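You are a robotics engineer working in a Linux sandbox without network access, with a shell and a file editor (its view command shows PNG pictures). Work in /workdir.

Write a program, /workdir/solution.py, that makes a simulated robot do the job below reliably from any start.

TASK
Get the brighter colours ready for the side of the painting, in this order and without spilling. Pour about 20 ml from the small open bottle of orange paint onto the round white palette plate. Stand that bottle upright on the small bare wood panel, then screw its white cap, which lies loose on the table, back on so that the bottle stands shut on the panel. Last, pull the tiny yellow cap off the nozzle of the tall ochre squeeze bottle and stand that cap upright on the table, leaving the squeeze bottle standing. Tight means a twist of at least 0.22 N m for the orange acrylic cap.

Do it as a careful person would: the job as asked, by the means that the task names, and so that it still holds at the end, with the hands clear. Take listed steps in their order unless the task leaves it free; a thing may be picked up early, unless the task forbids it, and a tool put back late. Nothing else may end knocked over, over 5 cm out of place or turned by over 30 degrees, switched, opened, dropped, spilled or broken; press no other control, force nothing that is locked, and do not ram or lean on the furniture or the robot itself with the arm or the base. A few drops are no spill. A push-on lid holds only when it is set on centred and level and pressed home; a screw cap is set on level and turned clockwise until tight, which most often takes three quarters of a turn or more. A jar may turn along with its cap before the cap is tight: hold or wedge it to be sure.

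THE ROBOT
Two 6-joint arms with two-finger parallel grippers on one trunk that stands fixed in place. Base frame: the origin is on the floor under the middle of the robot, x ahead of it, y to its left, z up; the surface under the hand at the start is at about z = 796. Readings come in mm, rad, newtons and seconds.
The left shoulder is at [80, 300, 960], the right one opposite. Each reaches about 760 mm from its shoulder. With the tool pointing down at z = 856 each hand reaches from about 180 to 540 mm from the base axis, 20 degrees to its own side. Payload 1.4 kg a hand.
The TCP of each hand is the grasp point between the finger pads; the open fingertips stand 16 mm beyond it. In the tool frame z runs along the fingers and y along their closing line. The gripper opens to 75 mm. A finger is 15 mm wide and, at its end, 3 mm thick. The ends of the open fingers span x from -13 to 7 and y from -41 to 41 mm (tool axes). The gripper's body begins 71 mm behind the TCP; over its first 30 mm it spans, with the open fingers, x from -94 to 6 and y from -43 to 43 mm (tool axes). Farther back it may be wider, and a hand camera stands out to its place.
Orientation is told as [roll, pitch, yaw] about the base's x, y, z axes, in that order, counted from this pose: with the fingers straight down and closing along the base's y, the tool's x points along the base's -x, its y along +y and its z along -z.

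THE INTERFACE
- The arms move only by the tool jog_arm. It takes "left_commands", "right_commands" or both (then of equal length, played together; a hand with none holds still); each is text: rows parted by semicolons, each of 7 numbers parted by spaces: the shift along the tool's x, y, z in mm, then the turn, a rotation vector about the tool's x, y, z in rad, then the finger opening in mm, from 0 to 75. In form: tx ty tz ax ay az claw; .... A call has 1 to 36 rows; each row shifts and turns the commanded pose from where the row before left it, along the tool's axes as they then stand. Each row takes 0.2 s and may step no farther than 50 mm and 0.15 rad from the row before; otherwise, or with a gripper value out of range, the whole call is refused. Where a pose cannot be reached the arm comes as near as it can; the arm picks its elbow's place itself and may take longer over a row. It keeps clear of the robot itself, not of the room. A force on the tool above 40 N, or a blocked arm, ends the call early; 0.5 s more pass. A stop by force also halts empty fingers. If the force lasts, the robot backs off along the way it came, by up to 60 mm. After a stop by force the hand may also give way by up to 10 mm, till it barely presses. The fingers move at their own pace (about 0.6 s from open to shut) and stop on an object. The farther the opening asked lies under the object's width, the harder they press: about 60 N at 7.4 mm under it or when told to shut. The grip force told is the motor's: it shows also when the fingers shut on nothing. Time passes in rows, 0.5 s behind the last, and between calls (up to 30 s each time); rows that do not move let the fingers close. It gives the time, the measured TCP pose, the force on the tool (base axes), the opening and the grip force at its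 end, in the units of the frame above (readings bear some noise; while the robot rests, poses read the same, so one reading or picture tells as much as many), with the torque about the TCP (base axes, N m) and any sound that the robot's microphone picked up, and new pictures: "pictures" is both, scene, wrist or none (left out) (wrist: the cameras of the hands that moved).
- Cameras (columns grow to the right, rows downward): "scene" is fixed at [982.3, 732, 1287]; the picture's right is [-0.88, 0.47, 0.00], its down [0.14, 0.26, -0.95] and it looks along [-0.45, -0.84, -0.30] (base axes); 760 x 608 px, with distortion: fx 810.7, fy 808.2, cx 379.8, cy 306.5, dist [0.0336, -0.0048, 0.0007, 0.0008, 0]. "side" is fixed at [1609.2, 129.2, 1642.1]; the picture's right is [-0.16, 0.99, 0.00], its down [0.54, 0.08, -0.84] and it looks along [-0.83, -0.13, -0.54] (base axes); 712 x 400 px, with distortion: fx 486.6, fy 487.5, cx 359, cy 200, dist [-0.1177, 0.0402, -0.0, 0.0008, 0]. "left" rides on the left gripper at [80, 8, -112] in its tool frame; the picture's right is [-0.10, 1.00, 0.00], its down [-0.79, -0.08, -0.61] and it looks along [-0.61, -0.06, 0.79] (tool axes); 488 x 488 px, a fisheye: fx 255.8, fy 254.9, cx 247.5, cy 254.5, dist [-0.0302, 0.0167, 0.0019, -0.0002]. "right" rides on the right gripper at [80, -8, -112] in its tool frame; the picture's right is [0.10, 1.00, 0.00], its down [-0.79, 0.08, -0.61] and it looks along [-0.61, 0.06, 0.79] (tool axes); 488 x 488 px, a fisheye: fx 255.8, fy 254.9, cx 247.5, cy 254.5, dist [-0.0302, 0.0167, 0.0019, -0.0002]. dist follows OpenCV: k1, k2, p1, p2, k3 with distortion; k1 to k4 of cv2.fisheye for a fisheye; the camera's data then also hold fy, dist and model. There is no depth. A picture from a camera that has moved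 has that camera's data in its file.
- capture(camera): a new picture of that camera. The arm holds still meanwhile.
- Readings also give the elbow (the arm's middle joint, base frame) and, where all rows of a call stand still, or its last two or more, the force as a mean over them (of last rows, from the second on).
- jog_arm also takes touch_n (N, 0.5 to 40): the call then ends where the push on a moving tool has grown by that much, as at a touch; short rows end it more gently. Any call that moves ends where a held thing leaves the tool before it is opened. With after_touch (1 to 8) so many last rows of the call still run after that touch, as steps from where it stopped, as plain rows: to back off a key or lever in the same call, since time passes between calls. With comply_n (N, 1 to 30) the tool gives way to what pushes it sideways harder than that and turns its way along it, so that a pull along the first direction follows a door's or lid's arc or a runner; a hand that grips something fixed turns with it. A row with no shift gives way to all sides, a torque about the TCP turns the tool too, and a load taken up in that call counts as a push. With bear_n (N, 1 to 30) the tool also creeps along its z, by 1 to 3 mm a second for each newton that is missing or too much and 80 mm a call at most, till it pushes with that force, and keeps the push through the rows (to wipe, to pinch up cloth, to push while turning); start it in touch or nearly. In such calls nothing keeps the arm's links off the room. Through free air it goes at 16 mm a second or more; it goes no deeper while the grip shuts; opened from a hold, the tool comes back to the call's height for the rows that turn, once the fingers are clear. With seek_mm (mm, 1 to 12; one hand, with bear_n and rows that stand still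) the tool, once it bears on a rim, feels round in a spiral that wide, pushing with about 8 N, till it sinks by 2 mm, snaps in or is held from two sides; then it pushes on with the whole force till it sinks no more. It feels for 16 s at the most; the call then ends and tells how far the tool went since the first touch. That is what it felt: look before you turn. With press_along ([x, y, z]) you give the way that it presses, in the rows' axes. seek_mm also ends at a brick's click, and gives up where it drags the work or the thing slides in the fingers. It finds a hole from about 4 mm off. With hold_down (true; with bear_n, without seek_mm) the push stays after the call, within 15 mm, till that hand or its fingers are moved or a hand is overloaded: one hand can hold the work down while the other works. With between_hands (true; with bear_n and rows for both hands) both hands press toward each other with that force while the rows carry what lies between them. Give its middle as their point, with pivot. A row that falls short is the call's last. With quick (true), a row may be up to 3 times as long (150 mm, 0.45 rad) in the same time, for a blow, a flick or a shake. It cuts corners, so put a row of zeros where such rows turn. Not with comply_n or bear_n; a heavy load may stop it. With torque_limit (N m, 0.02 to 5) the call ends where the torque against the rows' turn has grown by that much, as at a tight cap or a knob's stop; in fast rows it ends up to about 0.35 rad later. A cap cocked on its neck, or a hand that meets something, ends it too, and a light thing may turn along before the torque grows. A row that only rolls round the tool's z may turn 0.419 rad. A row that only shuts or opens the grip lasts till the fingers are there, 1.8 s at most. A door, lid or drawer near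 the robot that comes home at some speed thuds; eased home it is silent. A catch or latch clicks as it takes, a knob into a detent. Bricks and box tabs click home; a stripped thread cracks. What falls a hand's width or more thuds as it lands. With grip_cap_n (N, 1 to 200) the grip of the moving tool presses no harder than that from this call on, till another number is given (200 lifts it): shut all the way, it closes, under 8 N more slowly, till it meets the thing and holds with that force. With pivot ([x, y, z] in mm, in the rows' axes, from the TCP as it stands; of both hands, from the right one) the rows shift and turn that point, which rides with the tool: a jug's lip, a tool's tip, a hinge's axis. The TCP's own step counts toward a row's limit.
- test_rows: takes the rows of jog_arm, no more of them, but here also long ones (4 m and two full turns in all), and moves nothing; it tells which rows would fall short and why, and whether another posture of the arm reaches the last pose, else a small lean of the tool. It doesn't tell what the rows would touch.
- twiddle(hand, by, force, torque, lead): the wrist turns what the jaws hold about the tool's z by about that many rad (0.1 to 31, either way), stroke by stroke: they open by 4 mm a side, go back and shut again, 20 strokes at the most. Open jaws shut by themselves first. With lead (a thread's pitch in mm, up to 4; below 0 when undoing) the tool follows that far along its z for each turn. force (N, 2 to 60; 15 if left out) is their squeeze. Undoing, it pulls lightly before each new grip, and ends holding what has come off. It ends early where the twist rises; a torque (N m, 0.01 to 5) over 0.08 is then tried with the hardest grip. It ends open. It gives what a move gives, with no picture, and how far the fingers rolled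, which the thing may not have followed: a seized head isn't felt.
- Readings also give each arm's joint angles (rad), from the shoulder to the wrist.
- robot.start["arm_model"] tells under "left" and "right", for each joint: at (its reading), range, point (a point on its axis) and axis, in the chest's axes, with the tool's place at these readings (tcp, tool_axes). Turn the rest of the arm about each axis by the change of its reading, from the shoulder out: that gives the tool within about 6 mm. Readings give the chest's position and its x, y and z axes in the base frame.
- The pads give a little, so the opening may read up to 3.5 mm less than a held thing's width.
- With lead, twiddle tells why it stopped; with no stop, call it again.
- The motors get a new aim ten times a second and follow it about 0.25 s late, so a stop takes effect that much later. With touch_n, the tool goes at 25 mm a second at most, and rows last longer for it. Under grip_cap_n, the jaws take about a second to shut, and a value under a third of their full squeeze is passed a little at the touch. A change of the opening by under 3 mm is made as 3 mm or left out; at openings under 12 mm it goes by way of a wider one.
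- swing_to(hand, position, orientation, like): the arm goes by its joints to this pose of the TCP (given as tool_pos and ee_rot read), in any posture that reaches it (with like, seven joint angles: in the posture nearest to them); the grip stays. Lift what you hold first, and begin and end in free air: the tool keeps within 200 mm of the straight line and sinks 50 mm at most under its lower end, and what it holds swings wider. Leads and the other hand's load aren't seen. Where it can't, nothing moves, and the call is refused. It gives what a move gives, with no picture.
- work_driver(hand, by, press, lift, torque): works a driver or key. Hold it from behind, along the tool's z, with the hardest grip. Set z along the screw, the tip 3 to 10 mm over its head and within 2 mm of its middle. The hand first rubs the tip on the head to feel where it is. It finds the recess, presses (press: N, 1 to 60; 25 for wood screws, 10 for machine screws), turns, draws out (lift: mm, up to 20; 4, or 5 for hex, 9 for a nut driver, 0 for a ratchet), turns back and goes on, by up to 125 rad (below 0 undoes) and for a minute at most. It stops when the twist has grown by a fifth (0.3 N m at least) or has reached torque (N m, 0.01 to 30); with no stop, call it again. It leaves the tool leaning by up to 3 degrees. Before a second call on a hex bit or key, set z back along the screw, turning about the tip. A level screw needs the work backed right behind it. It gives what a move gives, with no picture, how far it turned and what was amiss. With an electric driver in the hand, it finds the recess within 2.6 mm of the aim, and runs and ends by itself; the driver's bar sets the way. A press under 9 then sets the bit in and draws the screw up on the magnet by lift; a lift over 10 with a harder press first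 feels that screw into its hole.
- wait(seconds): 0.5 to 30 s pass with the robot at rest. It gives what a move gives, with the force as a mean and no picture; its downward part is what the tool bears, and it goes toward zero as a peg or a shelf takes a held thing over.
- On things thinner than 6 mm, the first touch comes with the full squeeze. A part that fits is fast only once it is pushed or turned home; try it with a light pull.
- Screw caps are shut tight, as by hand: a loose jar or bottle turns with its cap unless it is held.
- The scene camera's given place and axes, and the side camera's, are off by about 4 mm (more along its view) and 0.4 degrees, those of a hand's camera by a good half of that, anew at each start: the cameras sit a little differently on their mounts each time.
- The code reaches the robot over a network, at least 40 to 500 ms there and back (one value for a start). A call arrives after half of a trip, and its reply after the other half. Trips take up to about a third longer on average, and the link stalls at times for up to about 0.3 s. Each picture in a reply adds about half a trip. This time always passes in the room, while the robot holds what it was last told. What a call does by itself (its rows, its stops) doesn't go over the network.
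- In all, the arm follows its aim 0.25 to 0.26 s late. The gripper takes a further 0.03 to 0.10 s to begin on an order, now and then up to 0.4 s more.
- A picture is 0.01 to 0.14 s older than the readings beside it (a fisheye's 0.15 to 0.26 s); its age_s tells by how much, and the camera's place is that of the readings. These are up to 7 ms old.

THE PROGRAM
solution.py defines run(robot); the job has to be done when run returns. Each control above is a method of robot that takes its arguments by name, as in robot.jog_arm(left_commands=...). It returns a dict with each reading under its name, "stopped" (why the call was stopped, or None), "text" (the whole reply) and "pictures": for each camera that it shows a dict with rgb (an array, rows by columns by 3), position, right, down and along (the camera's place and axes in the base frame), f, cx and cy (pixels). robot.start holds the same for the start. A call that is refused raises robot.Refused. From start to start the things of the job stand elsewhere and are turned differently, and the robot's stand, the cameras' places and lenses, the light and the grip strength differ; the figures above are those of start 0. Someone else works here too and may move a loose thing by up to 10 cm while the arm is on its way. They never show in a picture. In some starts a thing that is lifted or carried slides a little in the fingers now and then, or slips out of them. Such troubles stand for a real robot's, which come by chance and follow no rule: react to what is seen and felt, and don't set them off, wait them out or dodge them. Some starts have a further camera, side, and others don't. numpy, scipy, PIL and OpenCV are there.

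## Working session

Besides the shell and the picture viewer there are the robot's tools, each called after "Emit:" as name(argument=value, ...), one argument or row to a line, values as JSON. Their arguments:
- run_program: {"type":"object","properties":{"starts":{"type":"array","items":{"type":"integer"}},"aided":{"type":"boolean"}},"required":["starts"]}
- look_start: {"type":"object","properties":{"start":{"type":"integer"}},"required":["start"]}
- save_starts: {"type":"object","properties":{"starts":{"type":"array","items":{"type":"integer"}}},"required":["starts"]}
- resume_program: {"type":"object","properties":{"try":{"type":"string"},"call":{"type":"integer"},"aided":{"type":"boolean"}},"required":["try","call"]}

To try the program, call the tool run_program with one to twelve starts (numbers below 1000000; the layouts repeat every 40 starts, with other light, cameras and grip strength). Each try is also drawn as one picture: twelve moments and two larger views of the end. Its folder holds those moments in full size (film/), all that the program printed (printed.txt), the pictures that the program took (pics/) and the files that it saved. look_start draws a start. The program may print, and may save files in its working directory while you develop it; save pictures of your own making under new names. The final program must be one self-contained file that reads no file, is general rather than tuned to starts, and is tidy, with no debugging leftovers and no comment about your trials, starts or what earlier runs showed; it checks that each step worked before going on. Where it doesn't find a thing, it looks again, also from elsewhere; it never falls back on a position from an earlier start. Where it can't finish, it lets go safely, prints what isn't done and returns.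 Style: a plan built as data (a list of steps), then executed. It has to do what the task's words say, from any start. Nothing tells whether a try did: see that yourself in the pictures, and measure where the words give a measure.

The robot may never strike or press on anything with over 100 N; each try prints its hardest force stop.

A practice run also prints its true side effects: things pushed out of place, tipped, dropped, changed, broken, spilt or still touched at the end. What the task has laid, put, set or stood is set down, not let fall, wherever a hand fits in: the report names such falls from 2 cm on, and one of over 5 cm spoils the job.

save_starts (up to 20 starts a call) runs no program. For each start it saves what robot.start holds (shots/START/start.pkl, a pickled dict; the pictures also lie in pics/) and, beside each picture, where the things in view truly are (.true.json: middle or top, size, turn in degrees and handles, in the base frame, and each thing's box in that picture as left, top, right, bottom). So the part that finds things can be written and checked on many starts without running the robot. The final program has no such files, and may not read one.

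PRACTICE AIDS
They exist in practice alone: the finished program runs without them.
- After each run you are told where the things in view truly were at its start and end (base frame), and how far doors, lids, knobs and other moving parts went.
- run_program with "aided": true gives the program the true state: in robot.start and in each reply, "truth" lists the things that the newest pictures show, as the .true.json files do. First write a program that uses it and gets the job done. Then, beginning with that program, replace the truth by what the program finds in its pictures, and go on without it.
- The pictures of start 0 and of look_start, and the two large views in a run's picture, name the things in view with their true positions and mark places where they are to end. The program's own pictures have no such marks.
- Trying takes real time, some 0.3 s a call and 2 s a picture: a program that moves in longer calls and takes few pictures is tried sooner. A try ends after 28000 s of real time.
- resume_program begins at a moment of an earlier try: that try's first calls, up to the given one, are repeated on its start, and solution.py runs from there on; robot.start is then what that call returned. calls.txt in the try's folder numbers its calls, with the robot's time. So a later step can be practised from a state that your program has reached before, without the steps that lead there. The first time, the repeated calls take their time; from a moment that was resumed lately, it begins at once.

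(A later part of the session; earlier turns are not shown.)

```bash
cd /workdir && ls && wc -l src/*.py && cat build.sh && cat src/50_arm.py
```

```text
__pycache__
best_019.py
build.sh
cal.pkl
cal1.py
cal2.py
cal3.py
calfit.pkl
core.py
dev
e1.py
ed.py
fake.py
lib.py
mont.py
o1.txt
o2.txt
pics
plot.py
resume.py
runs
shots
sm.py
solution.py
src
start0
summ.py
t1.py
t10.py
t11.py
t12.py
t13.py
t14.py
t15.py
t16.py
t17.py
t18.py
t19.py
t2.py
t20.py
t21.py
t22.py
t23.py
t24.py
t25.py
t26.py
t27.py
t28.py
t29.py
t3.py
t30.py
t31.py
t32.py
t33.py
t4.py
t5.py
t6.py
t7.py
t8.py
t9.py
tcp.pkl
tcpg.pkl
tracks.pkl
v
  116 src/00_head.py
   83 src/10_kin.py
  193 src/20_view.py
  230 src/30_shapes.py
  270 src/40_belief.py
  198 src/50_arm.py
  148 src/60_job.py
  241 src/70_bottle.py
  228 src/80_caps.py
   72 src/90_run.py
 1779 total
#!/bin/bash
# build.sh [clean | extra files...]
cd /workdir
if [ "$1" = clean ]; then cat src/*.py > solution.py; else cat src/*.py "$@" dev/trace.py > solution.py; fi
python3 -m py_compile solution.py && wc -l solution.py


# ---------------------------------------------------------------- moving an arm

FRICTION = np.radians([0.18, 0.09, 0.07, 0.17, 0.2, 0.25])   # how far a joint trails its command,
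FRICTION_GAIN = np.radians([0, 0.95, 1, 1.6, 0, 0]) / 1e3    # and how much more for each mm of lever
FRICTION_ONSET = 0.003                                       # rad of way in which that builds up
STIFFNESS = np.array([80, 80, 50, 10, 10, 10]) * 1e3         # N mm for each rad
BIAS_RANGE = 60.0                                            # mm of way for which a correction holds
LOAD_POINT = pose([30, 0, 8])
ROW_SHIFT, ROW_TURN, CALL_ROWS = 45.0, 0.14, 36


def steps_between(a, b, shift, turn):
    change = difference(b, a)
    return max(1, int(np.ceil(max(np.linalg.norm(change[:3]) / shift, np.linalg.norm(change[3:]) / turn))))


def trace(poses, shift, turn):
    """Poses along the straight ways through the given ones, the first left out."""
    return np.concatenate([between(a, b, steps_between(a, b, shift, turn))
                           for a, b in zip(poses[:-1], poses[1:])])


class Arm:
    """One soft arm: brings its TCP to true poses by making up for friction, load and offsets."""

    def __init__(self, robot, hand, belief):
        self.robot, self.hand, self.belief = robot, hand, belief
        self.opening, self.load, self.emptied = OPEN, 0.0, False
        self.read(robot.start)
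        self.rest_here()

    def read(self, reply):
        self.reply, self.gap = reply, reply[self.hand + "_finger_gap"]
        self.emptied = self.emptied or "left the tool" in (reply.get("stopped") or "")
        self.joints = solve(self.hand, read_pose(reply, self.hand))[0]
        self.belief.moved(self.hand, self.joints)

    def rest_here(self):
        """Take the present pose for the commanded one, as the robot does after a stop."""
        self.command, self.goal, self.aimed = forward(self.hand, self.joints), self.tool, self.joints
        self.drag, self.bias = np.zeros(6), np.zeros(6)

    @property
    def tool(self):
        return self.belief.tool(self.hand)

    def lead(self, joints, load):
        """By how much the joints' commands must lead them, against friction and a load."""
        heights = (forward(self.hand, joints + 1e-4 * np.eye(7, 6)) @ LOAD_POINT)[:, 2, 3]
        levers = (heights[:6] - heights[6]) / 1e-4
        return (FRICTION + FRICTION_GAIN * np.abs(levers)) * self.drag + load * levers / STIFFNESS

    def send(self, commands, rest=1, **options):
        """Command these poses, then rest for some rows; return why the arm stopped, or None."""
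        commands = trace([self.command, *commands], ROW_SHIFT, ROW_TURN)
        commands = list(commands) + [commands[-1]] * rest
        for first in range(0, len(commands), CALL_ROWS):
            rows = []
            for command in commands[first:first + CALL_ROWS]:
                step = difference(inverse(self.command) @ command, pose())
                rows.append(" ".join(f"{value:.5f}" for value in [*step, self.opening]))
                self.command = command
            self.read(self.robot.jog_arm(**{self.hand + "_commands": "; ".join(rows)}, **options))
            if self.reply["stopped"]:
                self.rest_here()
                return self.reply["stopped"]
        if "out of reach" in self.reply["text"]:       # the robot has given up part of the command
            self.command = forward(self.hand, self.joints + self.lead(self.joints, self.load))
        return None

    def follow(self, tools, load=None, **options):
        """Go through true poses, one a row, while the load in newtons changes to a new one."""
        load, commands = self.load if load is None else load, []
        for tool, weight in zip(tools, np.linspace(self.load, load, len(tools) + 1)[1:]):
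            self.bias *= np.exp(-np.linalg.norm(difference(tool, self.goal)[:3]) / BIAS_RANGE)
            joints = self.belief.readings_for(self.hand, nudge(tool, self.bias))[0]
            self.drag = np.clip(self.drag + (joints - self.aimed) / FRICTION_ONSET, -1, 1)
            self.goal, self.aimed = tool, joints
            joints = np.clip(joints + self.lead(joints, weight), JOINT_LOW + 0.04, JOINT_HIGH - 0.02)
            commands.append(forward(self.hand, joints))
        self.load = load
        return self.send(commands if len(commands) > 2 else between(self.command, commands[-1], 3), **options)

    def go(self, *goals, pace=25.0, **options):
        """Go straight to each goal in turn, by pace mm a row."""
        stopped = self.follow(trace([self.goal, *goals], pace, pace / 250), **options)
        if stopped:
            raise Failed(f"the {self.hand} arm was stopped: {stopped}")

    def off(self, goal):
        """How far the TCP is from a goal, in mm, with each degree of turn counted as one."""
        change = difference(goal, self.tool)
        return max(np.linalg.norm(change[:3]), np.degrees(np.linalg.norm(change[3:])))

    def settle(self, goal, within=1.2, tries=4):
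        """Work off the rest of the error, in free air."""
        for _ in range(tries):
            if self.off(goal) > within:
                self.bias += 0.7 * difference(self.goal, self.tool)
                self.go(goal, pace=10)

    def seek(self):
        """Feel round for a way down. That leaves the command unknown, so push on till a stop resets it."""
        down = -self.command[2, :3]
        stopped = self.send([self.command], rest=4, bear_n=5, seek_mm=4, press_along=down.tolist())
        for _ in range(3):
            stopped = stopped or self.send(between(self.command, shifted(self.command, -12 * UP), 4), touch_n=1)

    def grip(self, opening, force=200):
        self.opening = opening
        self.send([self.command], rest=4, grip_cap_n=force)
        self.emptied = False


# ---------------------------------------------------------------- keeping clear

class Space:
    """Measures the room round an arm and finds ways through it."""

    def __init__(self, belief, arms):
        self.belief, self.arms = belief, arms
        self.random = np.random.default_rng(0)

    def spheres(self, hand, tools, joints, opening):
        """Spheres round an arm, its hand and what that carries."""
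        belief, own = self.belief, [hand_spheres(opening)]
        for name in belief.base:
            if belief.holder[name] == hand:
                shape = THINGS[name].shape
                reach = max(shape.height / 2 - 0.8 * shape.radius, 0)
                centres = carry(belief.in_hand(name), np.linspace(-reach, reach, 5)[:, None] * UP)
                own.append(np.column_stack([centres, np.full(5, shape.radius)]))
        own = np.vstack(own)
        centres = tools[..., None, :3, 3] + own[:, :3] @ np.swapaxes(tools[..., :3, :3], -1, -2)
        own = np.concatenate([centres, 0 * centres[..., :1] + own[:, 3:]], -1)
        return np.concatenate([arm_spheres(hand, joints), own], -2)

    def room(self, hand, tools, opening=None, ignore=()):
        """At each tool pose: the least clearance, and the rad left to the nearest joint limit."""
        belief = self.belief
        joints, margin = belief.readings_for(hand, tools)
        spheres = self.spheres(hand, tools, joints + belief.part(hand + " joints"),
                               opening or self.arms[hand].gap)
        centres, radii = spheres[..., :3], spheres[..., 3]
        gaps = np.full(radii.shape, 200.0) if "table" in ignore else centres[..., 2] - PANEL_Z
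        for name in belief.base:
            if name not in ignore and not belief.holder[name]:
                away = np.linalg.norm(centres[..., :2] - belief.at(name)[:2], axis=-1)
                for radius, top in THINGS[name].bulk:
                    out = away - radius - min(belief.doubt(name), 20)
                    up = centres[..., 2] - TABLE_Z - top
                    gaps = np.minimum(gaps, np.where((out > 0) & (up > 0), np.hypot(out, up), np.maximum(out, up)))
        for other, arm in self.arms.items():
            if other != hand and other not in ignore:
                for *centre, radius in self.spheres(other, arm.tool, solve(other, arm.tool)[0], arm.gap):
                    gaps = np.minimum(gaps, np.linalg.norm(centres - centre, axis=-1) - radius)
        gaps[..., 3:] = np.minimum(gaps[..., 3:], np.maximum(centres[..., 3:, 0] - 130, centres[..., 3:, 2] - 1050))
        return (gaps - radii).min(-1), margin

    def route(self, hand, goal, ignore=(), wanted=30.0):
        """Poses to go through to a goal. A load keeps the lean that it has at the two ends."""
        start = self.arms[hand].tool
        ends = np.array([start, goal])
        room, margin = self.room(hand, ends, ignore=ignore)
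        at_ends, least_margin = np.minimum(room, wanted) - 3, min(margin.min() - 0.02, 0.06)

        def spare(ways):
            """For each straight way, by how much its clearance exceeds what it has to have."""
            tools = np.array([between(a, b, 16) for a, b in ways])
            gone = np.linalg.norm(tools[:, :, None, :3, 3] - ends[:, :3, 3], axis=-1)
            needed = np.minimum((at_ends + 0.2 * np.maximum(gone - 15, 0)).min(-1), wanted)
            room, margin = self.room(hand, tools, ignore=ignore)
            return np.minimum(room - needed, 400 * (margin - least_margin)).min(1)

        options = [(spare([ends])[0], [])]
        if options[0][0] < 0:
            vias = between(start, goal, 11)[self.random.integers(0, 11, 500)]
            vias[:, :3, 3] += self.random.normal([-20, 0, 60], [80, 70, 60], (500, 3))
            vias[:, :3, :3] = rot(self.random.normal(0, 0.3, (500, 1)) * UP) @ vias[:, :3, :3]
            room, margin = self.room(hand, vias, ignore=ignore)
            vias = vias[(room > wanted) & (margin > 0.1)]
            length = np.linalg.norm(vias[:, None, :3, 3] - ends[:, :3, 3], axis=-1).sum(1)
            vias = vias[np.argsort(length)[:90]]
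            if len(vias):
                out, home = spare([(start, via) for via in vias]), spare([(via, goal) for via in vias])
                options += [(min(out[k], home[k]), [via]) for k, via in enumerate(vias)]
                if max(option[0] for option in options) < 0:
                    pairs = [(i, k) for i in np.argsort(-np.minimum(out, 0), kind="stable")[:10]
                             for k in np.argsort(-np.minimum(home, 0), kind="stable")[:10]]
                    across = spare([vias[[i, k]] for i, k in pairs])
                    options += [(min(out[i], middle, home[k]), [vias[i], vias[k]])
                                for (i, k), middle in zip(pairs, across)]
        excess, vias = max(options, key=lambda option: min(option[0], 0))
        if excess < -0.7 * wanted:
            raise Failed(f"no clear way for the {hand} arm")
        return [*vias, goal]
```

```bash
cd /workdir && cat src/60_job.py src/70_bottle.py
```

```text
# ---------------------------------------------------------------- the robot at work

# Poses from which the right hand's camera overlooks the table: position, heading, dip.
LOOKOUTS = [((400, -270, 1080), 0, 60), ((420, -130, 1060), -25, 50), ((440, -340, 1060), 15, 72),
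            ((470, -170, 1080), -50, 55), ((380, -100, 1080), 20, 60), ((520, -180, 1100), -20, 45),
            ((350, -200, 1100), -30, 70)]


class Job:
    """The robot, what it knows, and the moves and looks that all steps share."""

    def __init__(self, robot):
        self.robot, self.belief = robot, Belief()
        self.sight = Sight(self.belief)
        self.arms = {hand: Arm(robot, hand, self.belief) for hand in HANDS}
        self.left, self.right = self.arms["left"], self.arms["right"]
        self.space = Space(self.belief, self.arms)
        self.fixed = [name for name in ("scene", "side") if name in robot.start["pictures"]]
        self.left_home = shifted(self.left.tool, 80 * UP)
        self.poured, self.free_spot = 0.0, None

    def look(self, camera):
        picture = self.robot.capture(camera=camera)["pictures"][camera]
        return self.sight.open_view(camera, picture, self.arms[camera].gap if camera in HANDS else None)

    def carried(self):
        return [name for name, holder in self.belief.holder.items() if holder]

    def standing(self, *names):
        return [name for name in names if not self.belief.holder.get(name)]

    def travel(self, arm, goal, ignore=(), pace=25.0):
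        """Go to a goal round all things, after a look whether the bottles stand where they did."""
        view = self.look("scene")
        for name in self.standing("bottle", "squeeze"):
            self.sight.notice(view, name)
        arm.go(*self.space.route(arm.hand, goal, ignore), pace=pace)

    def lookouts(self):
        """Go to each free lookout in turn and give the view from there."""
        for position, heading, dip in LOOKOUTS:
            tool = pose(position, aim(heading, dip))
            room, margin = self.space.room("right", tool)
            if room > 35 and margin > 0.1:
                self.travel(self.right, tool)
                yield self.look("right")

    def make_way(self):
        next(self.lookouts(), None)

    def is_there(self, name, position, view):
        """Whether a view, or else a fixed camera, shows a thing at about this position."""
        seen = self.sight.notice(view, name) or any(self.sight.notice(self.look(camera), name)
                                                    for camera in self.fixed)
        return seen and np.linalg.norm(self.belief.at(name) - position) < 15

    def find(self, name, hand="right"):
        """Make sure where a thing is: near its last place from here, else anywhere from the lookouts."""
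        for camera in dict.fromkeys([hand, "right", *self.fixed]):
            if name in self.sight.sure and self.sight.notice(self.look(camera), name):
                return
        self.sight.forget(name)
        if not any(self.sight.notice(view, name) for view in self.lookouts()):
            raise Failed(f"the {name} was not found")

    def merits(self, arm, ways, enough=40, **rules):
        """For ways (lists of tool poses): their room up to enough, and more for a bent elbow."""
        joints, margin = self.belief.readings_for(arm.hand, ways)
        margin, elbow = margin.min(1), joints[..., 2].min(1)
        room, reached = margin * 400 - 100, margin > 0
        if reached.any():
            room[reached] = np.minimum(self.space.room(arm.hand, ways[reached], **rules)[0].min(1),
                                       400 * (margin[reached] - 0.03))
        ease = 10 * np.minimum(margin, 0.4) + 30 * np.minimum(elbow, 1.1)
        return np.minimum(room, enough) + 0.05 * np.minimum(room, 100) + ease

    def best(self, arm, ways, costs, purpose, enough=40, **rules):
        """The index of the way with most merit after its cost."""
        index = np.argmax(self.merits(arm, np.array(ways), enough, **rules) - costs)
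        room, margin = self.space.room(arm.hand, np.array(ways[index]), **rules)
        if room.min() < -3 or margin.min() < 0:
            raise Failed(f"there is no room to {purpose}")
        return index

    def approach(self, arm, name, way, within):
        """Go along the three poses that way() gives for a thing, with a look at each.

        If the thing is gone from its place, back out and return False.
        """
        passed = []
        for stage, (tolerance, leeway) in enumerate(((12, 40), (5, 20), (within, 10))):
            if stage:
                arm.go(way()[stage], pace=12)
            for _ in range(4):
                before = self.belief.at(name)
                there = self.sight.notice(self.look(arm.hand), name)
                if not there or np.linalg.norm(self.belief.at(name) - before) > leeway:
                    if passed:
                        arm.go(*passed[::-1], pace=12)
                    return False
                if arm.off(way()[stage]) < tolerance:
                    break
                arm.settle(way()[stage], 0.8 * tolerance)
            passed.append(arm.tool)
        return True

    def holds(self, name):
        return not self.right.emptied and abs(self.right.gap + 1 - 2 * THINGS[name].shape.radius) < 3.5

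    def check_hold(self, name):
        """See how a carried thing now sits in the right hand; give the view."""
        if not self.holds(name):
            raise Failed(f"the {name} slipped out of the fingers")
        view = self.look("right")
        for sigma in (spread(0.5, 0.5), spread([4, 0.5, 4], [1, 5, 1]), spread([8, 0.5, 8], [2, 12, 2])):
            self.belief.loosen(name, sigma)
            if self.sight.track(view, name):
                break
        return view

    def release(self, arm, name, floor, opening):
        """Open the fingers round a thing that stands at height floor."""
        arm.grip(opening, 20)
        middle = self.belief.at(name) * [1, 1, 0] + (floor + THINGS[name].shape.height / 2) * UP
        self.belief.put(name, pose(middle), spread([4, 4, 1.5], 0.3))


def survey(job):
    """Find all things, and calibrate the right arm on the way."""
    names = [name for name in THINGS if name != "tip"]
    views = [job.sight.open_view(camera, job.robot.start["pictures"][camera], OPEN)
             for camera in [*job.fixed, *HANDS]]
    for view in views:
        if view.name != "left":
            for name in names:
                if view.name == "right" or name != "cap":
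                    job.sight.notice(view, name)
    job.right.go(shifted(job.right.tool, 90 * UP - 20 * level(0)))
    for count, view in enumerate(job.lookouts(), 1):
        for name in names:
            job.sight.notice(view, name)
        if count >= 3 and job.sight.sure >= set(names):
            break
    missing = {"bottle", "squeeze", "plate", "panel", "cap"} - job.sight.sure
    if missing:
        raise Failed("not found: " + ", ".join(sorted(missing)))


# ---------------------------------------------------------------- the orange bottle

CLASPS = {"right": (82, 0), "left": (75, 7)}    # the TCP's height, and how far short of the axis it stays
GRIP_DIP, BOTTLE_FORCE, BOTTLE_WEIGHT = 16.0, 45, 1.85
LIP_RADIUS = 11.8
CARRY_TILT, FIRST_TILT, LAST_TILT = 40, 64, 97
BOTTLE_RIM = 5                      # pixels round the bottle that do not count as paint
PUDDLE_DEPTH = 14.0                 # from the plate's rim down to the paint's surface
AREA_PER_ML = 230.0                 # the paint spreads till it is a good 4 mm deep
ML_PER_DEGREE = 4.3                 # what more tilt lets out in the end
FLOW_LAG = 4.0                      # seconds by which the flow trails the tilt
RUN_ON = 1.7                        # seconds for which it still runs after a picture


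def side_way(foot, heading, hand="right"):
    """Tool poses that lead from the side onto the bottle standing at foot."""
    height, short = CLASPS[hand]
    grasp = pose(foot + height * UP - short * level(heading), aim(heading, GRIP_DIP))
    return [shifted(grasp, up * UP - back * level(heading)) for back, up in ((75, 35), (50, 8), (0, 0))]


def foot_of(job, name):
    return job.belief.at(name) - UP * THINGS[name].shape.height / 2


def clasp_bottle(job, arm):
    """Close a hand round the standing bottle, looking all the way whether it is still there."""
    for _ in range(4):
        foot = foot_of(job, "bottle")
        headings = range(-100, 101, 5)
        costs = 0.25 * np.array(headings) if arm is job.left else 0     # leave room for the right hand
        heading = headings[job.best(arm, [side_way(foot, heading, arm.hand) for heading in headings], costs,
                                    "reach the bottle", opening=OPEN, ignore=("table", "bottle"))]
        job.travel(arm, side_way(foot, heading, arm.hand)[0])
        if job.approach(arm, "bottle", lambda: side_way(foot_of(job, "bottle"), heading, arm.hand), 2.5):
            arm.grip(0, BOTTLE_FORCE)
            if 42 < arm.gap < 52:
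                return
            arm.grip(OPEN)
            arm.go(*side_way(foot, heading, arm.hand)[1::-1])
        job.find("bottle", arm.hand)
    raise Failed("the fingers did not close on the bottle")


def take_bottle(job):
    arm = job.right
    if job.belief.holder["bottle"]:
        return
    clasp_bottle(job, arm)
    job.belief.put("bottle", job.belief.place("bottle"), spread(2, 1.5), "right")
    arm.go(shifted(arm.tool, 25 * UP), shifted(arm.tool, 70 * UP), pace=12, load=BOTTLE_WEIGHT)
    job.check_hold("bottle")


def upright(job, name, heading):
    """The axes that a carried thing has when it is upright and the tool points along a heading."""
    along = job.belief.in_hand(name)[2, :3]
    return rot(UP * (np.radians(heading) - np.arctan2(along[1], along[0])))


def stood(job, name, foot, heading):
    """The tool pose at which a carried thing stands upright on foot."""
    place = pose(foot + UP * THINGS[name].shape.height / 2, upright(job, name, heading))
    return place @ inverse(job.belief.in_hand(name))


Pouring = namedtuple("Pouring", "lip heading toward")


def tipped(job, pouring, tilts):
    """The tool poses at which the bottle is tilted by so many degrees over the pouring spot."""
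    tilts = np.radians(np.array(tilts, float))
    toward = level(pouring.toward)
    turn = rot(tilts[:, None] * np.cross(UP, toward))
    hanging = BOTTLE.height * np.cos(tilts) + (BOTTLE.radius - LIP_RADIUS) * np.sin(tilts)
    lips = pouring.lip + np.maximum(TABLE_Z + 60 + hanging - pouring.lip[2], 0)[:, None] * UP
    middles = lips - turn @ (UP * BOTTLE.height / 2 + LIP_RADIUS * toward)
    return pose(middles, turn @ upright(job, "bottle", pouring.heading)) @ inverse(job.belief.in_hand("bottle"))


def in_sight(job, view, tools, spots):
    """For each tool pose, the share of a full puddle round its spot that the camera would see."""
    cameras = tools @ inverse(job.right.tool) @ view.pose
    ring = np.array([level(heading) for heading in range(0, 360, 30)])
    puddles = spots[:, None] + np.vstack([22 * ring[::2], 46 * ring])
    return sample(view.clear, view.lens((puddles - cameras[:, None, :3, 3]) @ cameras[:, :3, :3])).mean(1)


def choose_pouring(job):
    """The way to pour that has most room, with the lip low over the plate and the puddle in sight."""
    plate, random = job.belief.at("plate"), job.space.random
    view = job.check_hold("bottle")
    view.hide(BOTTLE.hull(job.belief.place("bottle")), BOTTLE_RIM)
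    # A trial is the lip's offset from the plate, the tool's heading, and the turn from it to the pour.
    trials = random.uniform([-45, -45, 45, -100, -130], [45, 45, 115, 100, 130], (4000, 5))
    for scatter in (10, 6, 3, 0):
        trials = trials[(np.hypot(*trials[:, :2].T) < 50) & (trials[:, 2] > 45) & (trials[:, 2] < 125)
                        & (np.abs(trials[:, 4]) > 35)]
        pourings = [Pouring(plate + trial[:3], trial[3], trial[3] + trial[4]) for trial in trials]
        ways = np.array([tipped(job, pouring, (CARRY_TILT, FIRST_TILT, 80, LAST_TILT)) for pouring in pourings])
        spots = plate + trials[:, :3] * [1, 1, 0] - PUDDLE_DEPTH * UP
        hidden = 2 - in_sight(job, view, ways[:, 2], spots) - in_sight(job, view, ways[:, 3], spots)
        costs = (0.15 * np.hypot(*trials[:, :2].T) + 0.2 * trials[:, 2]
                 + 0.1 * np.abs(np.abs(trials[:, 4]) - 90) + 50 * hidden)
        if not scatter:
            return pourings[job.best(job.right, ways, costs, "pour", enough=28)]
        leaders = trials[np.argsort(-job.merits(job.right, ways, enough=28) + costs)[:25]]
        trials = np.vstack([leaders, np.repeat(leaders, 20, 0) + random.normal(0, scatter, (500, 5))])


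def paint_on_plate(job, view):
    """Millilitres of orange paint on the plate, from the area of its puddle; None if the plate is gone."""
    view, plate = job.sight.shaded(view, "plate", BOTTLE_RIM), job.belief.place("plate")
    rim = fit_outline(view, PLATE, plate, spread(4, 1), 4)
    if not rim or rim.share < 0.3:
        return None
    steps = np.arange(-100.0, 101)
    offsets = np.stack(np.meshgrid(steps, steps, [-PUDDLE_DEPTH]), -1)[:, :, 0]
    orange = sample(view.like["orange"] * view.clear, view.pixel(plate[:3, 3] + offsets)) > 0.5
    orange &= np.linalg.norm(offsets[..., :2], axis=-1) < 98
    orange = cv2.morphologyEx(orange.astype(np.uint8), cv2.MORPH_OPEN, np.ones((7, 7)))
    outlines = cv2.findContours(orange, cv2.RETR_EXTERNAL, cv2.CHAIN_APPROX_NONE)[0]
    return sum(cv2.contourArea(cv2.convexHull(outline)) for outline in outlines) / AREA_PER_ML


def lean_over_plate(job):
    """Bring the bottle over the plate and tilt it to short of pouring; give the way to pour."""
    arm = job.right
    for _ in range(4):
        job.find("plate")
        pouring, plate = choose_pouring(job), job.belief.at("plate")
        job.travel(arm, tipped(job, pouring, [CARRY_TILT])[0], pace=15)
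        for tilt in (CARRY_TILT, FIRST_TILT):
            arm.go(*tipped(job, pouring, [(CARRY_TILT + tilt) / 2, tilt]), pace=15)
            if not job.is_there("plate", plate, job.check_hold("bottle")):
                arm.go(*tipped(job, pouring, [CARRY_TILT]), pace=15)
                break
        else:
            arm.settle(tipped(job, pouring, [FIRST_TILT])[0], 4)
            return pouring
    raise Failed("the plate was not under the bottle")


def trickle(job, pouring, tilt, millilitres):
    """Tilt on by small steps till the puddle, with what is still to run, is full; give the last tilt."""
    arm, last_tilt, history = job.right, LAST_TILT, []
    for _ in range(60):
        arm.follow(tipped(job, pouring, [tilt]), rest=3, pictures="wrist")
        seen = paint_on_plate(job, job.sight.plain_view("right", arm.reply["pictures"]["right"], arm.gap))
        if seen is None or not job.holds("bottle"):
            break
        history.append((arm.reply["time"], seen))
        seconds, grown = np.subtract(history[-1], history[-2:][0])
        rate = max(grown, 0) / max(seconds, 1)
        if seen + (RUN_ON + seconds / 2) * rate > millilitres or tilt >= last_tilt and rate < 0.1:
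            break
        if seen - history[0][1] < 0.3:
            step = 1.5
        else:
            step = np.clip(0.6 * (millilitres + 2 - seen - FLOW_LAG * rate) / ML_PER_DEGREE, 0, 1)
        if seen - history[0][1] > 2:       # whatever the pictures show, so much more tilt must do
            last_tilt = min(last_tilt, tilt + (millilitres - seen) / ML_PER_DEGREE + 1)
        tilt = min(tilt + step, last_tilt)
    arm.go(*tipped(job, pouring, [tilt - 6, tilt - 12]), pace=15)
    return tilt


def pour(job, millilitres):
    """Pour while the hand's camera measures the puddle, and top it up if it is short."""
    arm, pouring = job.right, None
    for _ in range(4):
        if job.poured > 0.87 * millilitres:
            break
        if pouring is None:
            pouring, tilt = lean_over_plate(job), FIRST_TILT
        tilt = trickle(job, pouring, tilt, millilitres) - 2
        job.robot.wait(seconds=1.5)
        seen = paint_on_plate(job, job.check_hold("bottle"))
        job.poured = job.poured if seen is None else seen
        if seen is None or job.poured > 0.87 * millilitres:
            arm.go(*tipped(job, pouring, np.linspace(tilt - 15, CARRY_TILT, 4)), pace=15)
            pouring = None
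    if job.poured <= 0.87 * millilitres:
        raise Failed("too little paint came out")
    print(f"About {job.poured:.0f} ml of paint lie on the plate.")


def choose_stand(job):
    """Where on the panel to stand the bottle, as an offset from its middle, and the tool's heading."""
    top = job.belief.at("panel") * [1, 1, 0] + PANEL_Z * UP
    offsets = [np.zeros(3)] + [reach * level(heading) for reach in (12, 24) for heading in range(0, 360, 45)]
    trials = [(offset, heading) for offset in offsets for heading in range(-60, 101, 10)]
    ways = [[stood(job, "bottle", top + offset - back * level(heading), heading) for back in (0, 30, 60)]
            for offset, heading in trials]
    spots = top + np.array([offset for offset, _ in trials])
    stretch = np.linalg.norm((spots - SHOULDER["left"])[:, :2], axis=1)
    crowding = 150 - np.linalg.norm((spots - job.belief.at("squeeze"))[:, :2], axis=1)
    costs = (0.2 * np.linalg.norm(spots - top, axis=1) + 0.5 * np.maximum(stretch - 670, 0)
             + 0.3 * np.maximum(crowding, 0))
    return trials[job.best(job.right, ways, costs, "stand the bottle on the panel", ignore=("table",))]


def check_on_panel(job):
    job.find("bottle")
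    if np.abs(carry(inverse(job.belief.place("panel")), job.belief.at("bottle"))[:2]).max() > 45:
        raise Failed("the bottle does not stand on the panel")


def stand_bottle(job):
    arm, belief = job.right, job.belief

    def over_spot(height):
        return stood(job, "bottle", belief.at("panel") * [1, 1, 0] + offset + (PANEL_Z + height) * UP, heading)

    for _ in range(4):
        job.find("panel")
        (offset, heading), panel = choose_stand(job), belief.at("panel")
        job.travel(arm, over_spot(50), pace=15)
        if job.is_there("panel", panel, job.check_hold("bottle")):
            break
    else:
        raise Failed("the panel was not under the bottle")
    arm.go(over_spot(12), pace=10)
    job.check_hold("bottle")
    arm.settle(over_spot(10), 2)
    arm.go(over_spot(0), pace=4)
    for depth in (2, 8, 14):
        arm.follow([over_spot(-depth)] * 3, load=0)
        if foot_of(job, "bottle")[2] > PANEL_Z - depth - 5:
            break
    job.release(arm, "bottle", PANEL_Z, OPEN)
    arm.go(*side_way(foot_of(job, "bottle"), heading)[1::-1], pace=12)
    check_on_panel(job)


def hold_bottle(job):
    """Steady the bottle with the left hand, once the right hand has made way."""
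    job.make_way()
    clasp_bottle(job, job.left)
```

```bash
cd /workdir && cat src/80_caps.py src/90_run.py
```

```text
# ---------------------------------------------------------------- the two caps

# How a cap is taken from above: the tool's dips (the best first), the fingers' opening and force,
# the point of the tool that comes to lie on the cap's axis, and how far over its rim.
Pinch = namedtuple("Pinch", "dips opening force point rise")
PINCHES = {"cap": Pinch((50,), 50, 30, (0, 0, 10), 11.7),
           "tip": Pinch((46, 39, 32, 25), 32, 15, (6.5, 0, 14.8), 2)}
TABLE_DIP = 44                      # with less, the hand's camera would touch the table
SEAT_DEPTH = 9.0                    # how far the white cap sinks over the neck before it is turned
HANDS_APART = 120                   # degrees between the hands' headings; with less they touch
SCREW_DIPS, SCREW_FORCE, SCREW_OPENING = (50, 60, 70, 80), 50, 42
SNUG_TWIST, TIGHT_TWIST = 0.35, 0.55    # N m
TIP_PULL = 3.0                      # newtons


def pinched(name, foot, heading, dip):
    """The tool pose at which the fingers lie round a cap that stands on foot."""
    pinch, axes = PINCHES[name], aim(heading, dip)
    return pose(foot + pinch.rise * UP - axes @ pinch.point, axes)


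def from_above(tool):
    """Tool poses that lead from above to a given one."""
    back = -unit(tool[:3, 2] * [1, 1, 0])
    return [shifted(tool, 65 * UP + 35 * back), shifted(tool, 24 * UP + 8 * back), tool]


def pinch_cap(job, name, host, rim):
    """Close the right hand on a cap whose rim() goes with the place of the thing named host."""
    arm, pinch, shape = job.right, PINCHES[name], THINGS[name].shape
    trials = [(heading, dip) for heading in range(-80, 101, 5) for dip in pinch.dips]
    costs = np.array([0.4 * (pinch.dips[0] - dip) for _, dip in trials])
    for _ in range(4):
        job.find(host)
        ways = [from_above(pinched(name, rim(), *trial)) for trial in trials]
        index = job.best(arm, ways, costs, f"reach the {name}", opening=pinch.opening, ignore=("table", host))
        arm.opening = pinch.opening
        job.travel(arm, ways[index][0])
        if job.approach(arm, host, lambda: from_above(pinched(name, rim(), *trials[index])), 1.4):
            arm.grip(0, pinch.force)
            if job.holds(name):
                job.belief.put(name, pose(rim() + UP * shape.height / 2), spread(1.5, 1), "right")
                return
            arm.grip(pinch.opening)
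            arm.go(*from_above(arm.goal)[1::-1], pace=12)
    raise Failed(f"the fingers did not close on the {name}")


def mouth(job):
    return carry(job.belief.place("bottle"), UP * BOTTLE.height / 2)


def take_cap(job):
    at_mouth = np.linalg.norm(job.belief.at("cap") - mouth(job)) < 25
    if job.belief.holder["cap"] or at_mouth and job.sight.track(job.look("right"), "cap"):
        return
    pinch_cap(job, "cap", "cap", lambda: foot_of(job, "cap"))
    if job.free_spot is None:
        job.free_spot = job.belief.at("cap") * [1, 1, 0] + TABLE_Z * UP
    job.right.go(shifted(job.right.goal, 30 * UP), pace=8)
    job.check_hold("cap")


def free_headings(job):
    """The right hand's headings, falling, at which it stays clear of the left hand on the bottle."""
    return range(120, min(int(heading_of(job.left.tool)) + HANDS_APART, 70), -5)


def seat_cap(job):
    """Lower the cap over the neck; if it keeps landing on the lip, feel round for the way in."""
    if not job.belief.holder["cap"]:
        return

    def over_mouth(height, heading):
        return stood(job, "cap", mouth(job) + height * UP, heading)

    def sunk():
        return mouth(job)[2] - foot_of(job, "cap")[2] > 0.6 * SEAT_DEPTH

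    arm, headings = job.right, free_headings(job)
    ways = [[over_mouth(height, heading) for height in (30, -SEAT_DEPTH)] for heading in headings]
    heading = headings[job.best(arm, ways, -0.15 * np.array(headings), "set the cap on",
                                enough=20, ignore=("table", "bottle", "left"))]
    job.travel(arm, over_mouth(30, heading), pace=15)
    for attempt in range(6):
        for height in (6,) if attempt else (30, 12, 6):
            arm.go(over_mouth(height, heading), pace=10)
            job.sight.track(job.check_hold("cap"), "bottle")
        arm.settle(over_mouth(4, heading), 1)
        arm.go(over_mouth(-SEAT_DEPTH - 4, heading), pace=4)
        if attempt and not sunk():
            arm.seek()
        job.check_hold("cap")
        if sunk():
            return
    arm.go(over_mouth(30, heading), pace=10)
    raise Failed("the cap did not sink over the neck")


def choose_stroke(job):
    """The tool's dip, and the first and last heading of a wide clockwise stroke that has room."""
    headings, strokes = free_headings(job), {}
    for dip in SCREW_DIPS:
        ways = np.array([from_above(pinched("cap", mouth(job) - SEAT_DEPTH * UP, heading, dip))[1:]
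                         for heading in headings])
        merits = job.merits(job.right, ways, enough=20, opening=SCREW_OPENING,
                            ignore=("table", "bottle", "cap", "left"))
        for first in range(len(headings)):
            for last in range(first + 4, min(first + 15, len(headings))):
                width = 22 * np.log(last - first)
                strokes[dip, headings[first], headings[last]] = merits[first:last + 1].min() + width
    return max(strokes, key=strokes.get)


def screw_cap(job):
    """Turn the cap by strokes of the whole arm round its axis, and at the end by small steps."""
    arm, belief = job.right, job.belief
    dip, first, last = choose_stroke(job)
    snug, idle = False, []

    def round_cap(headings, push=0):
        return [pinched("cap", foot_of(job, "cap") - push * UP, heading, dip) for heading in headings]

    def twist():
        return arm.reply["right_wrist_torque"][2] - np.median(idle[:3] or [0])

    if belief.holder["cap"]:
        job.release(arm, "cap", foot_of(job, "cap")[2], SCREW_OPENING)
    arm.go(*round_cap([heading_of(arm.tool)]), pace=10)
    problem = "the cap did not get tight"
    for _ in range(int(900 / (first - last))):
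        arm.go(*round_cap(np.linspace(heading_of(arm.tool), first, 10)))
        job.sight.track(job.look("right"), "cap")
        arm.settle(round_cap([first])[0], 2.5)
        arm.grip(0, SCREW_FORCE)
        if not job.holds("cap"):
            problem = "the fingers missed the cap"
            break
        if snug:
            for tool in round_cap(range(first - 2, last - 1, -2), 3):
                arm.go(tool)
                if twist() > TIGHT_TWIST:
                    break
        else:
            snug = arm.follow(round_cap(np.linspace(first, last, (first - last) // 2), 6), torque_limit=SNUG_TWIST)
            idle += [] if snug else [arm.reply["right_wrist_torque"][2]]
        if twist() > TIGHT_TWIST:
            print(f"The white cap is tight: it stood a twist of {twist():.2f} N m.")
            problem = None
            break
        arm.grip(SCREW_OPENING)
        belief.loosen("cap", spread(1, 0.2))
    arm.grip(SCREW_OPENING)
    arm.go(*from_above(arm.goal)[1::-1], pace=12)
    if problem:
        belief.loosen("cap", spread(6, 3))
        raise Failed(problem)


def let_go_of_bottle(job):
    arm = job.left
    arm.grip(OPEN)
    arm.go(*side_way(foot_of(job, "bottle"), heading_of(arm.tool), "left")[1::-1], pace=12)
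    job.travel(arm, job.left_home)
    check_on_panel(job)


def pull_tip(job):
    arm = job.right
    if job.belief.holder.get("tip"):
        return
    for _ in range(3):
        pinch_cap(job, "tip", "squeeze",
                  lambda: carry(job.belief.place("squeeze"), UP * (SQUEEZE.height / 2 - TIP.height)))
        grasp = arm.goal
        arm.go(shifted(grasp, 8 * UP), pace=1.5, load=TIP_PULL)
        arm.go(shifted(grasp, 30 * UP), pace=3, load=0)
        if job.holds("tip"):
            view = job.look("right")
            fits = [fit_outline(view, SQUEEZE, shifted(job.belief.seen(view, "squeeze"), rise * UP), spread(4, 2))
                    for rise in (0, arm.tool[2, 3] - grasp[2, 3])]
            standing, lifted = (fit.share if fit else 0 for fit in fits)
            if standing >= lifted:
                job.check_hold("tip")
                return
            arm.go(grasp, pace=3)
        job.release(arm, "tip", TABLE_Z + SQUEEZE.height - TIP.height, PINCHES["tip"].opening)
        arm.go(*from_above(grasp)[1::-1], pace=12)
    raise Failed("the yellow cap did not come off")


def stand_cap(job, name):
    """Stand a cap that the right hand holds on the table, near where the white cap lay."""
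    arm, belief, shape = job.right, job.belief, THINGS[name].shape
    dip = max(np.degrees(np.arcsin(-belief.in_hand(name)[2, 2])), TABLE_DIP)

    def over_spot(height, spot, heading):
        axes = aim(heading, dip)
        place = pose(axes=axes) @ belief.in_hand(name)
        return pose(spot + height * UP - place[:3, 3] - (shape.hull(place)[:, 2].min() - place[2, 3]) * UP, axes)

    spots = [job.free_spot] + [job.free_spot + 20 * level(heading) for heading in range(0, 360, 60)]
    trials = [(spot, heading) for spot in spots for heading in range(-80, 101, 10)]
    costs = np.array([0.5 * np.linalg.norm(spot - job.free_spot) for spot, _ in trials])
    trial = trials[job.best(arm, [from_above(over_spot(0, *trial)) for trial in trials], costs,
                            f"stand the {name} on the table", opening=PINCHES[name].opening, ignore=("table",))]
    job.travel(arm, over_spot(50, *trial), pace=15)
    for height in (50, 12):
        arm.go(over_spot(height, *trial), pace=10)
        job.check_hold(name)
    arm.settle(over_spot(8, *trial), 2)
    for depth in (3, 7, 11, 15):
        arm.go(over_spot(-depth, *trial), pace=3)
        ahead = arm.tool[2, 3] - arm.goal[2, 3]
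        if ahead > 4:
            break
    arm.go(shifted(arm.goal, (ahead - 1.5) * UP), pace=3)
    job.release(arm, name, TABLE_Z, PINCHES[name].opening)
    arm.go(shifted(arm.goal, 25 * UP), pace=8)
    if not job.sight.track(job.look("right"), name):
        raise Failed(f"the {name} does not stand upright")


def withdraw(job):
    job.right.go(shifted(job.right.goal, 50 * UP), pace=15)
    job.make_way()


# ---------------------------------------------------------------- the plan

# back: how many steps to go back after a failure; steps that are done already pass at once.
Step = namedtuple("Step", "title action arguments back")
PLAN = [
    Step("find the things", survey, {}, 0),
    Step("take the orange bottle", take_bottle, {}, 0),
    Step("pour 20 ml on the plate", pour, {"millilitres": 20}, 1),
    Step("stand the bottle on the panel", stand_bottle, {}, 2),
    Step("hold the bottle with the left hand", hold_bottle, {}, 0),
    Step("take the white cap", take_cap, {}, 0),
    Step("set the white cap on the neck", seat_cap, {}, 1),
    Step("screw the white cap tight", screw_cap, {}, 2),
    Step("let go of the bottle", let_go_of_bottle, {}, 0),
    Step("pull the yellow cap off", pull_tip, {}, 0),
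    Step("stand the yellow cap on the table", stand_cap, {"name": "tip"}, 1),
    Step("take the hands away", withdraw, {}, 0),
]
SETBACKS = 5


def recover(job):
    """After a setback: open the right hand if it has lost its load, and draw it back."""
    arm, belief = job.right, job.belief
    for name in job.carried():
        if not job.holds(name):
            arm.load = 0
            job.release(arm, name, THINGS[name].floor, OPEN if name == "bottle" else PINCHES[name].opening)
            belief.loosen(name, spread([6, 6, 1], 0))
            back = -level(heading_of(arm.goal))
            arm.go(shifted(arm.goal, 70 * back + 10 * UP if name == "bottle" else 20 * back + 40 * UP), pace=12)


def put_down(job):
    """Give up safely: set down what is carried and take both hands away."""
    for name in job.carried():
        if name == "bottle":
            stand_bottle(job)
        else:
            stand_cap(job, name)
    if job.left.opening < OPEN:
        let_go_of_bottle(job)
    withdraw(job)


def attempt(job, title, action, arguments):
    """Do one step; tell whether it worked."""
    try:
        action(job, **arguments)
    except (Failed, job.robot.Refused) as error:
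        print(f"Could not {title}: {error}.")
        return False
    return True


def run(robot):
    job, index, setbacks = Job(robot), 0, 0
    while index < len(PLAN):
        step = PLAN[index]
        if attempt(job, step.title, step.action, step.arguments):
            index += 1
            continue
        setbacks += 1
        attempt(job, "draw back", recover, {})
        if setbacks > SETBACKS:
            attempt(job, "let go safely", put_down, {})
            print("Not done:", "; ".join(later.title for later in PLAN[index:]) + ".")
            return
        index -= step.back
    print("All done.")
```

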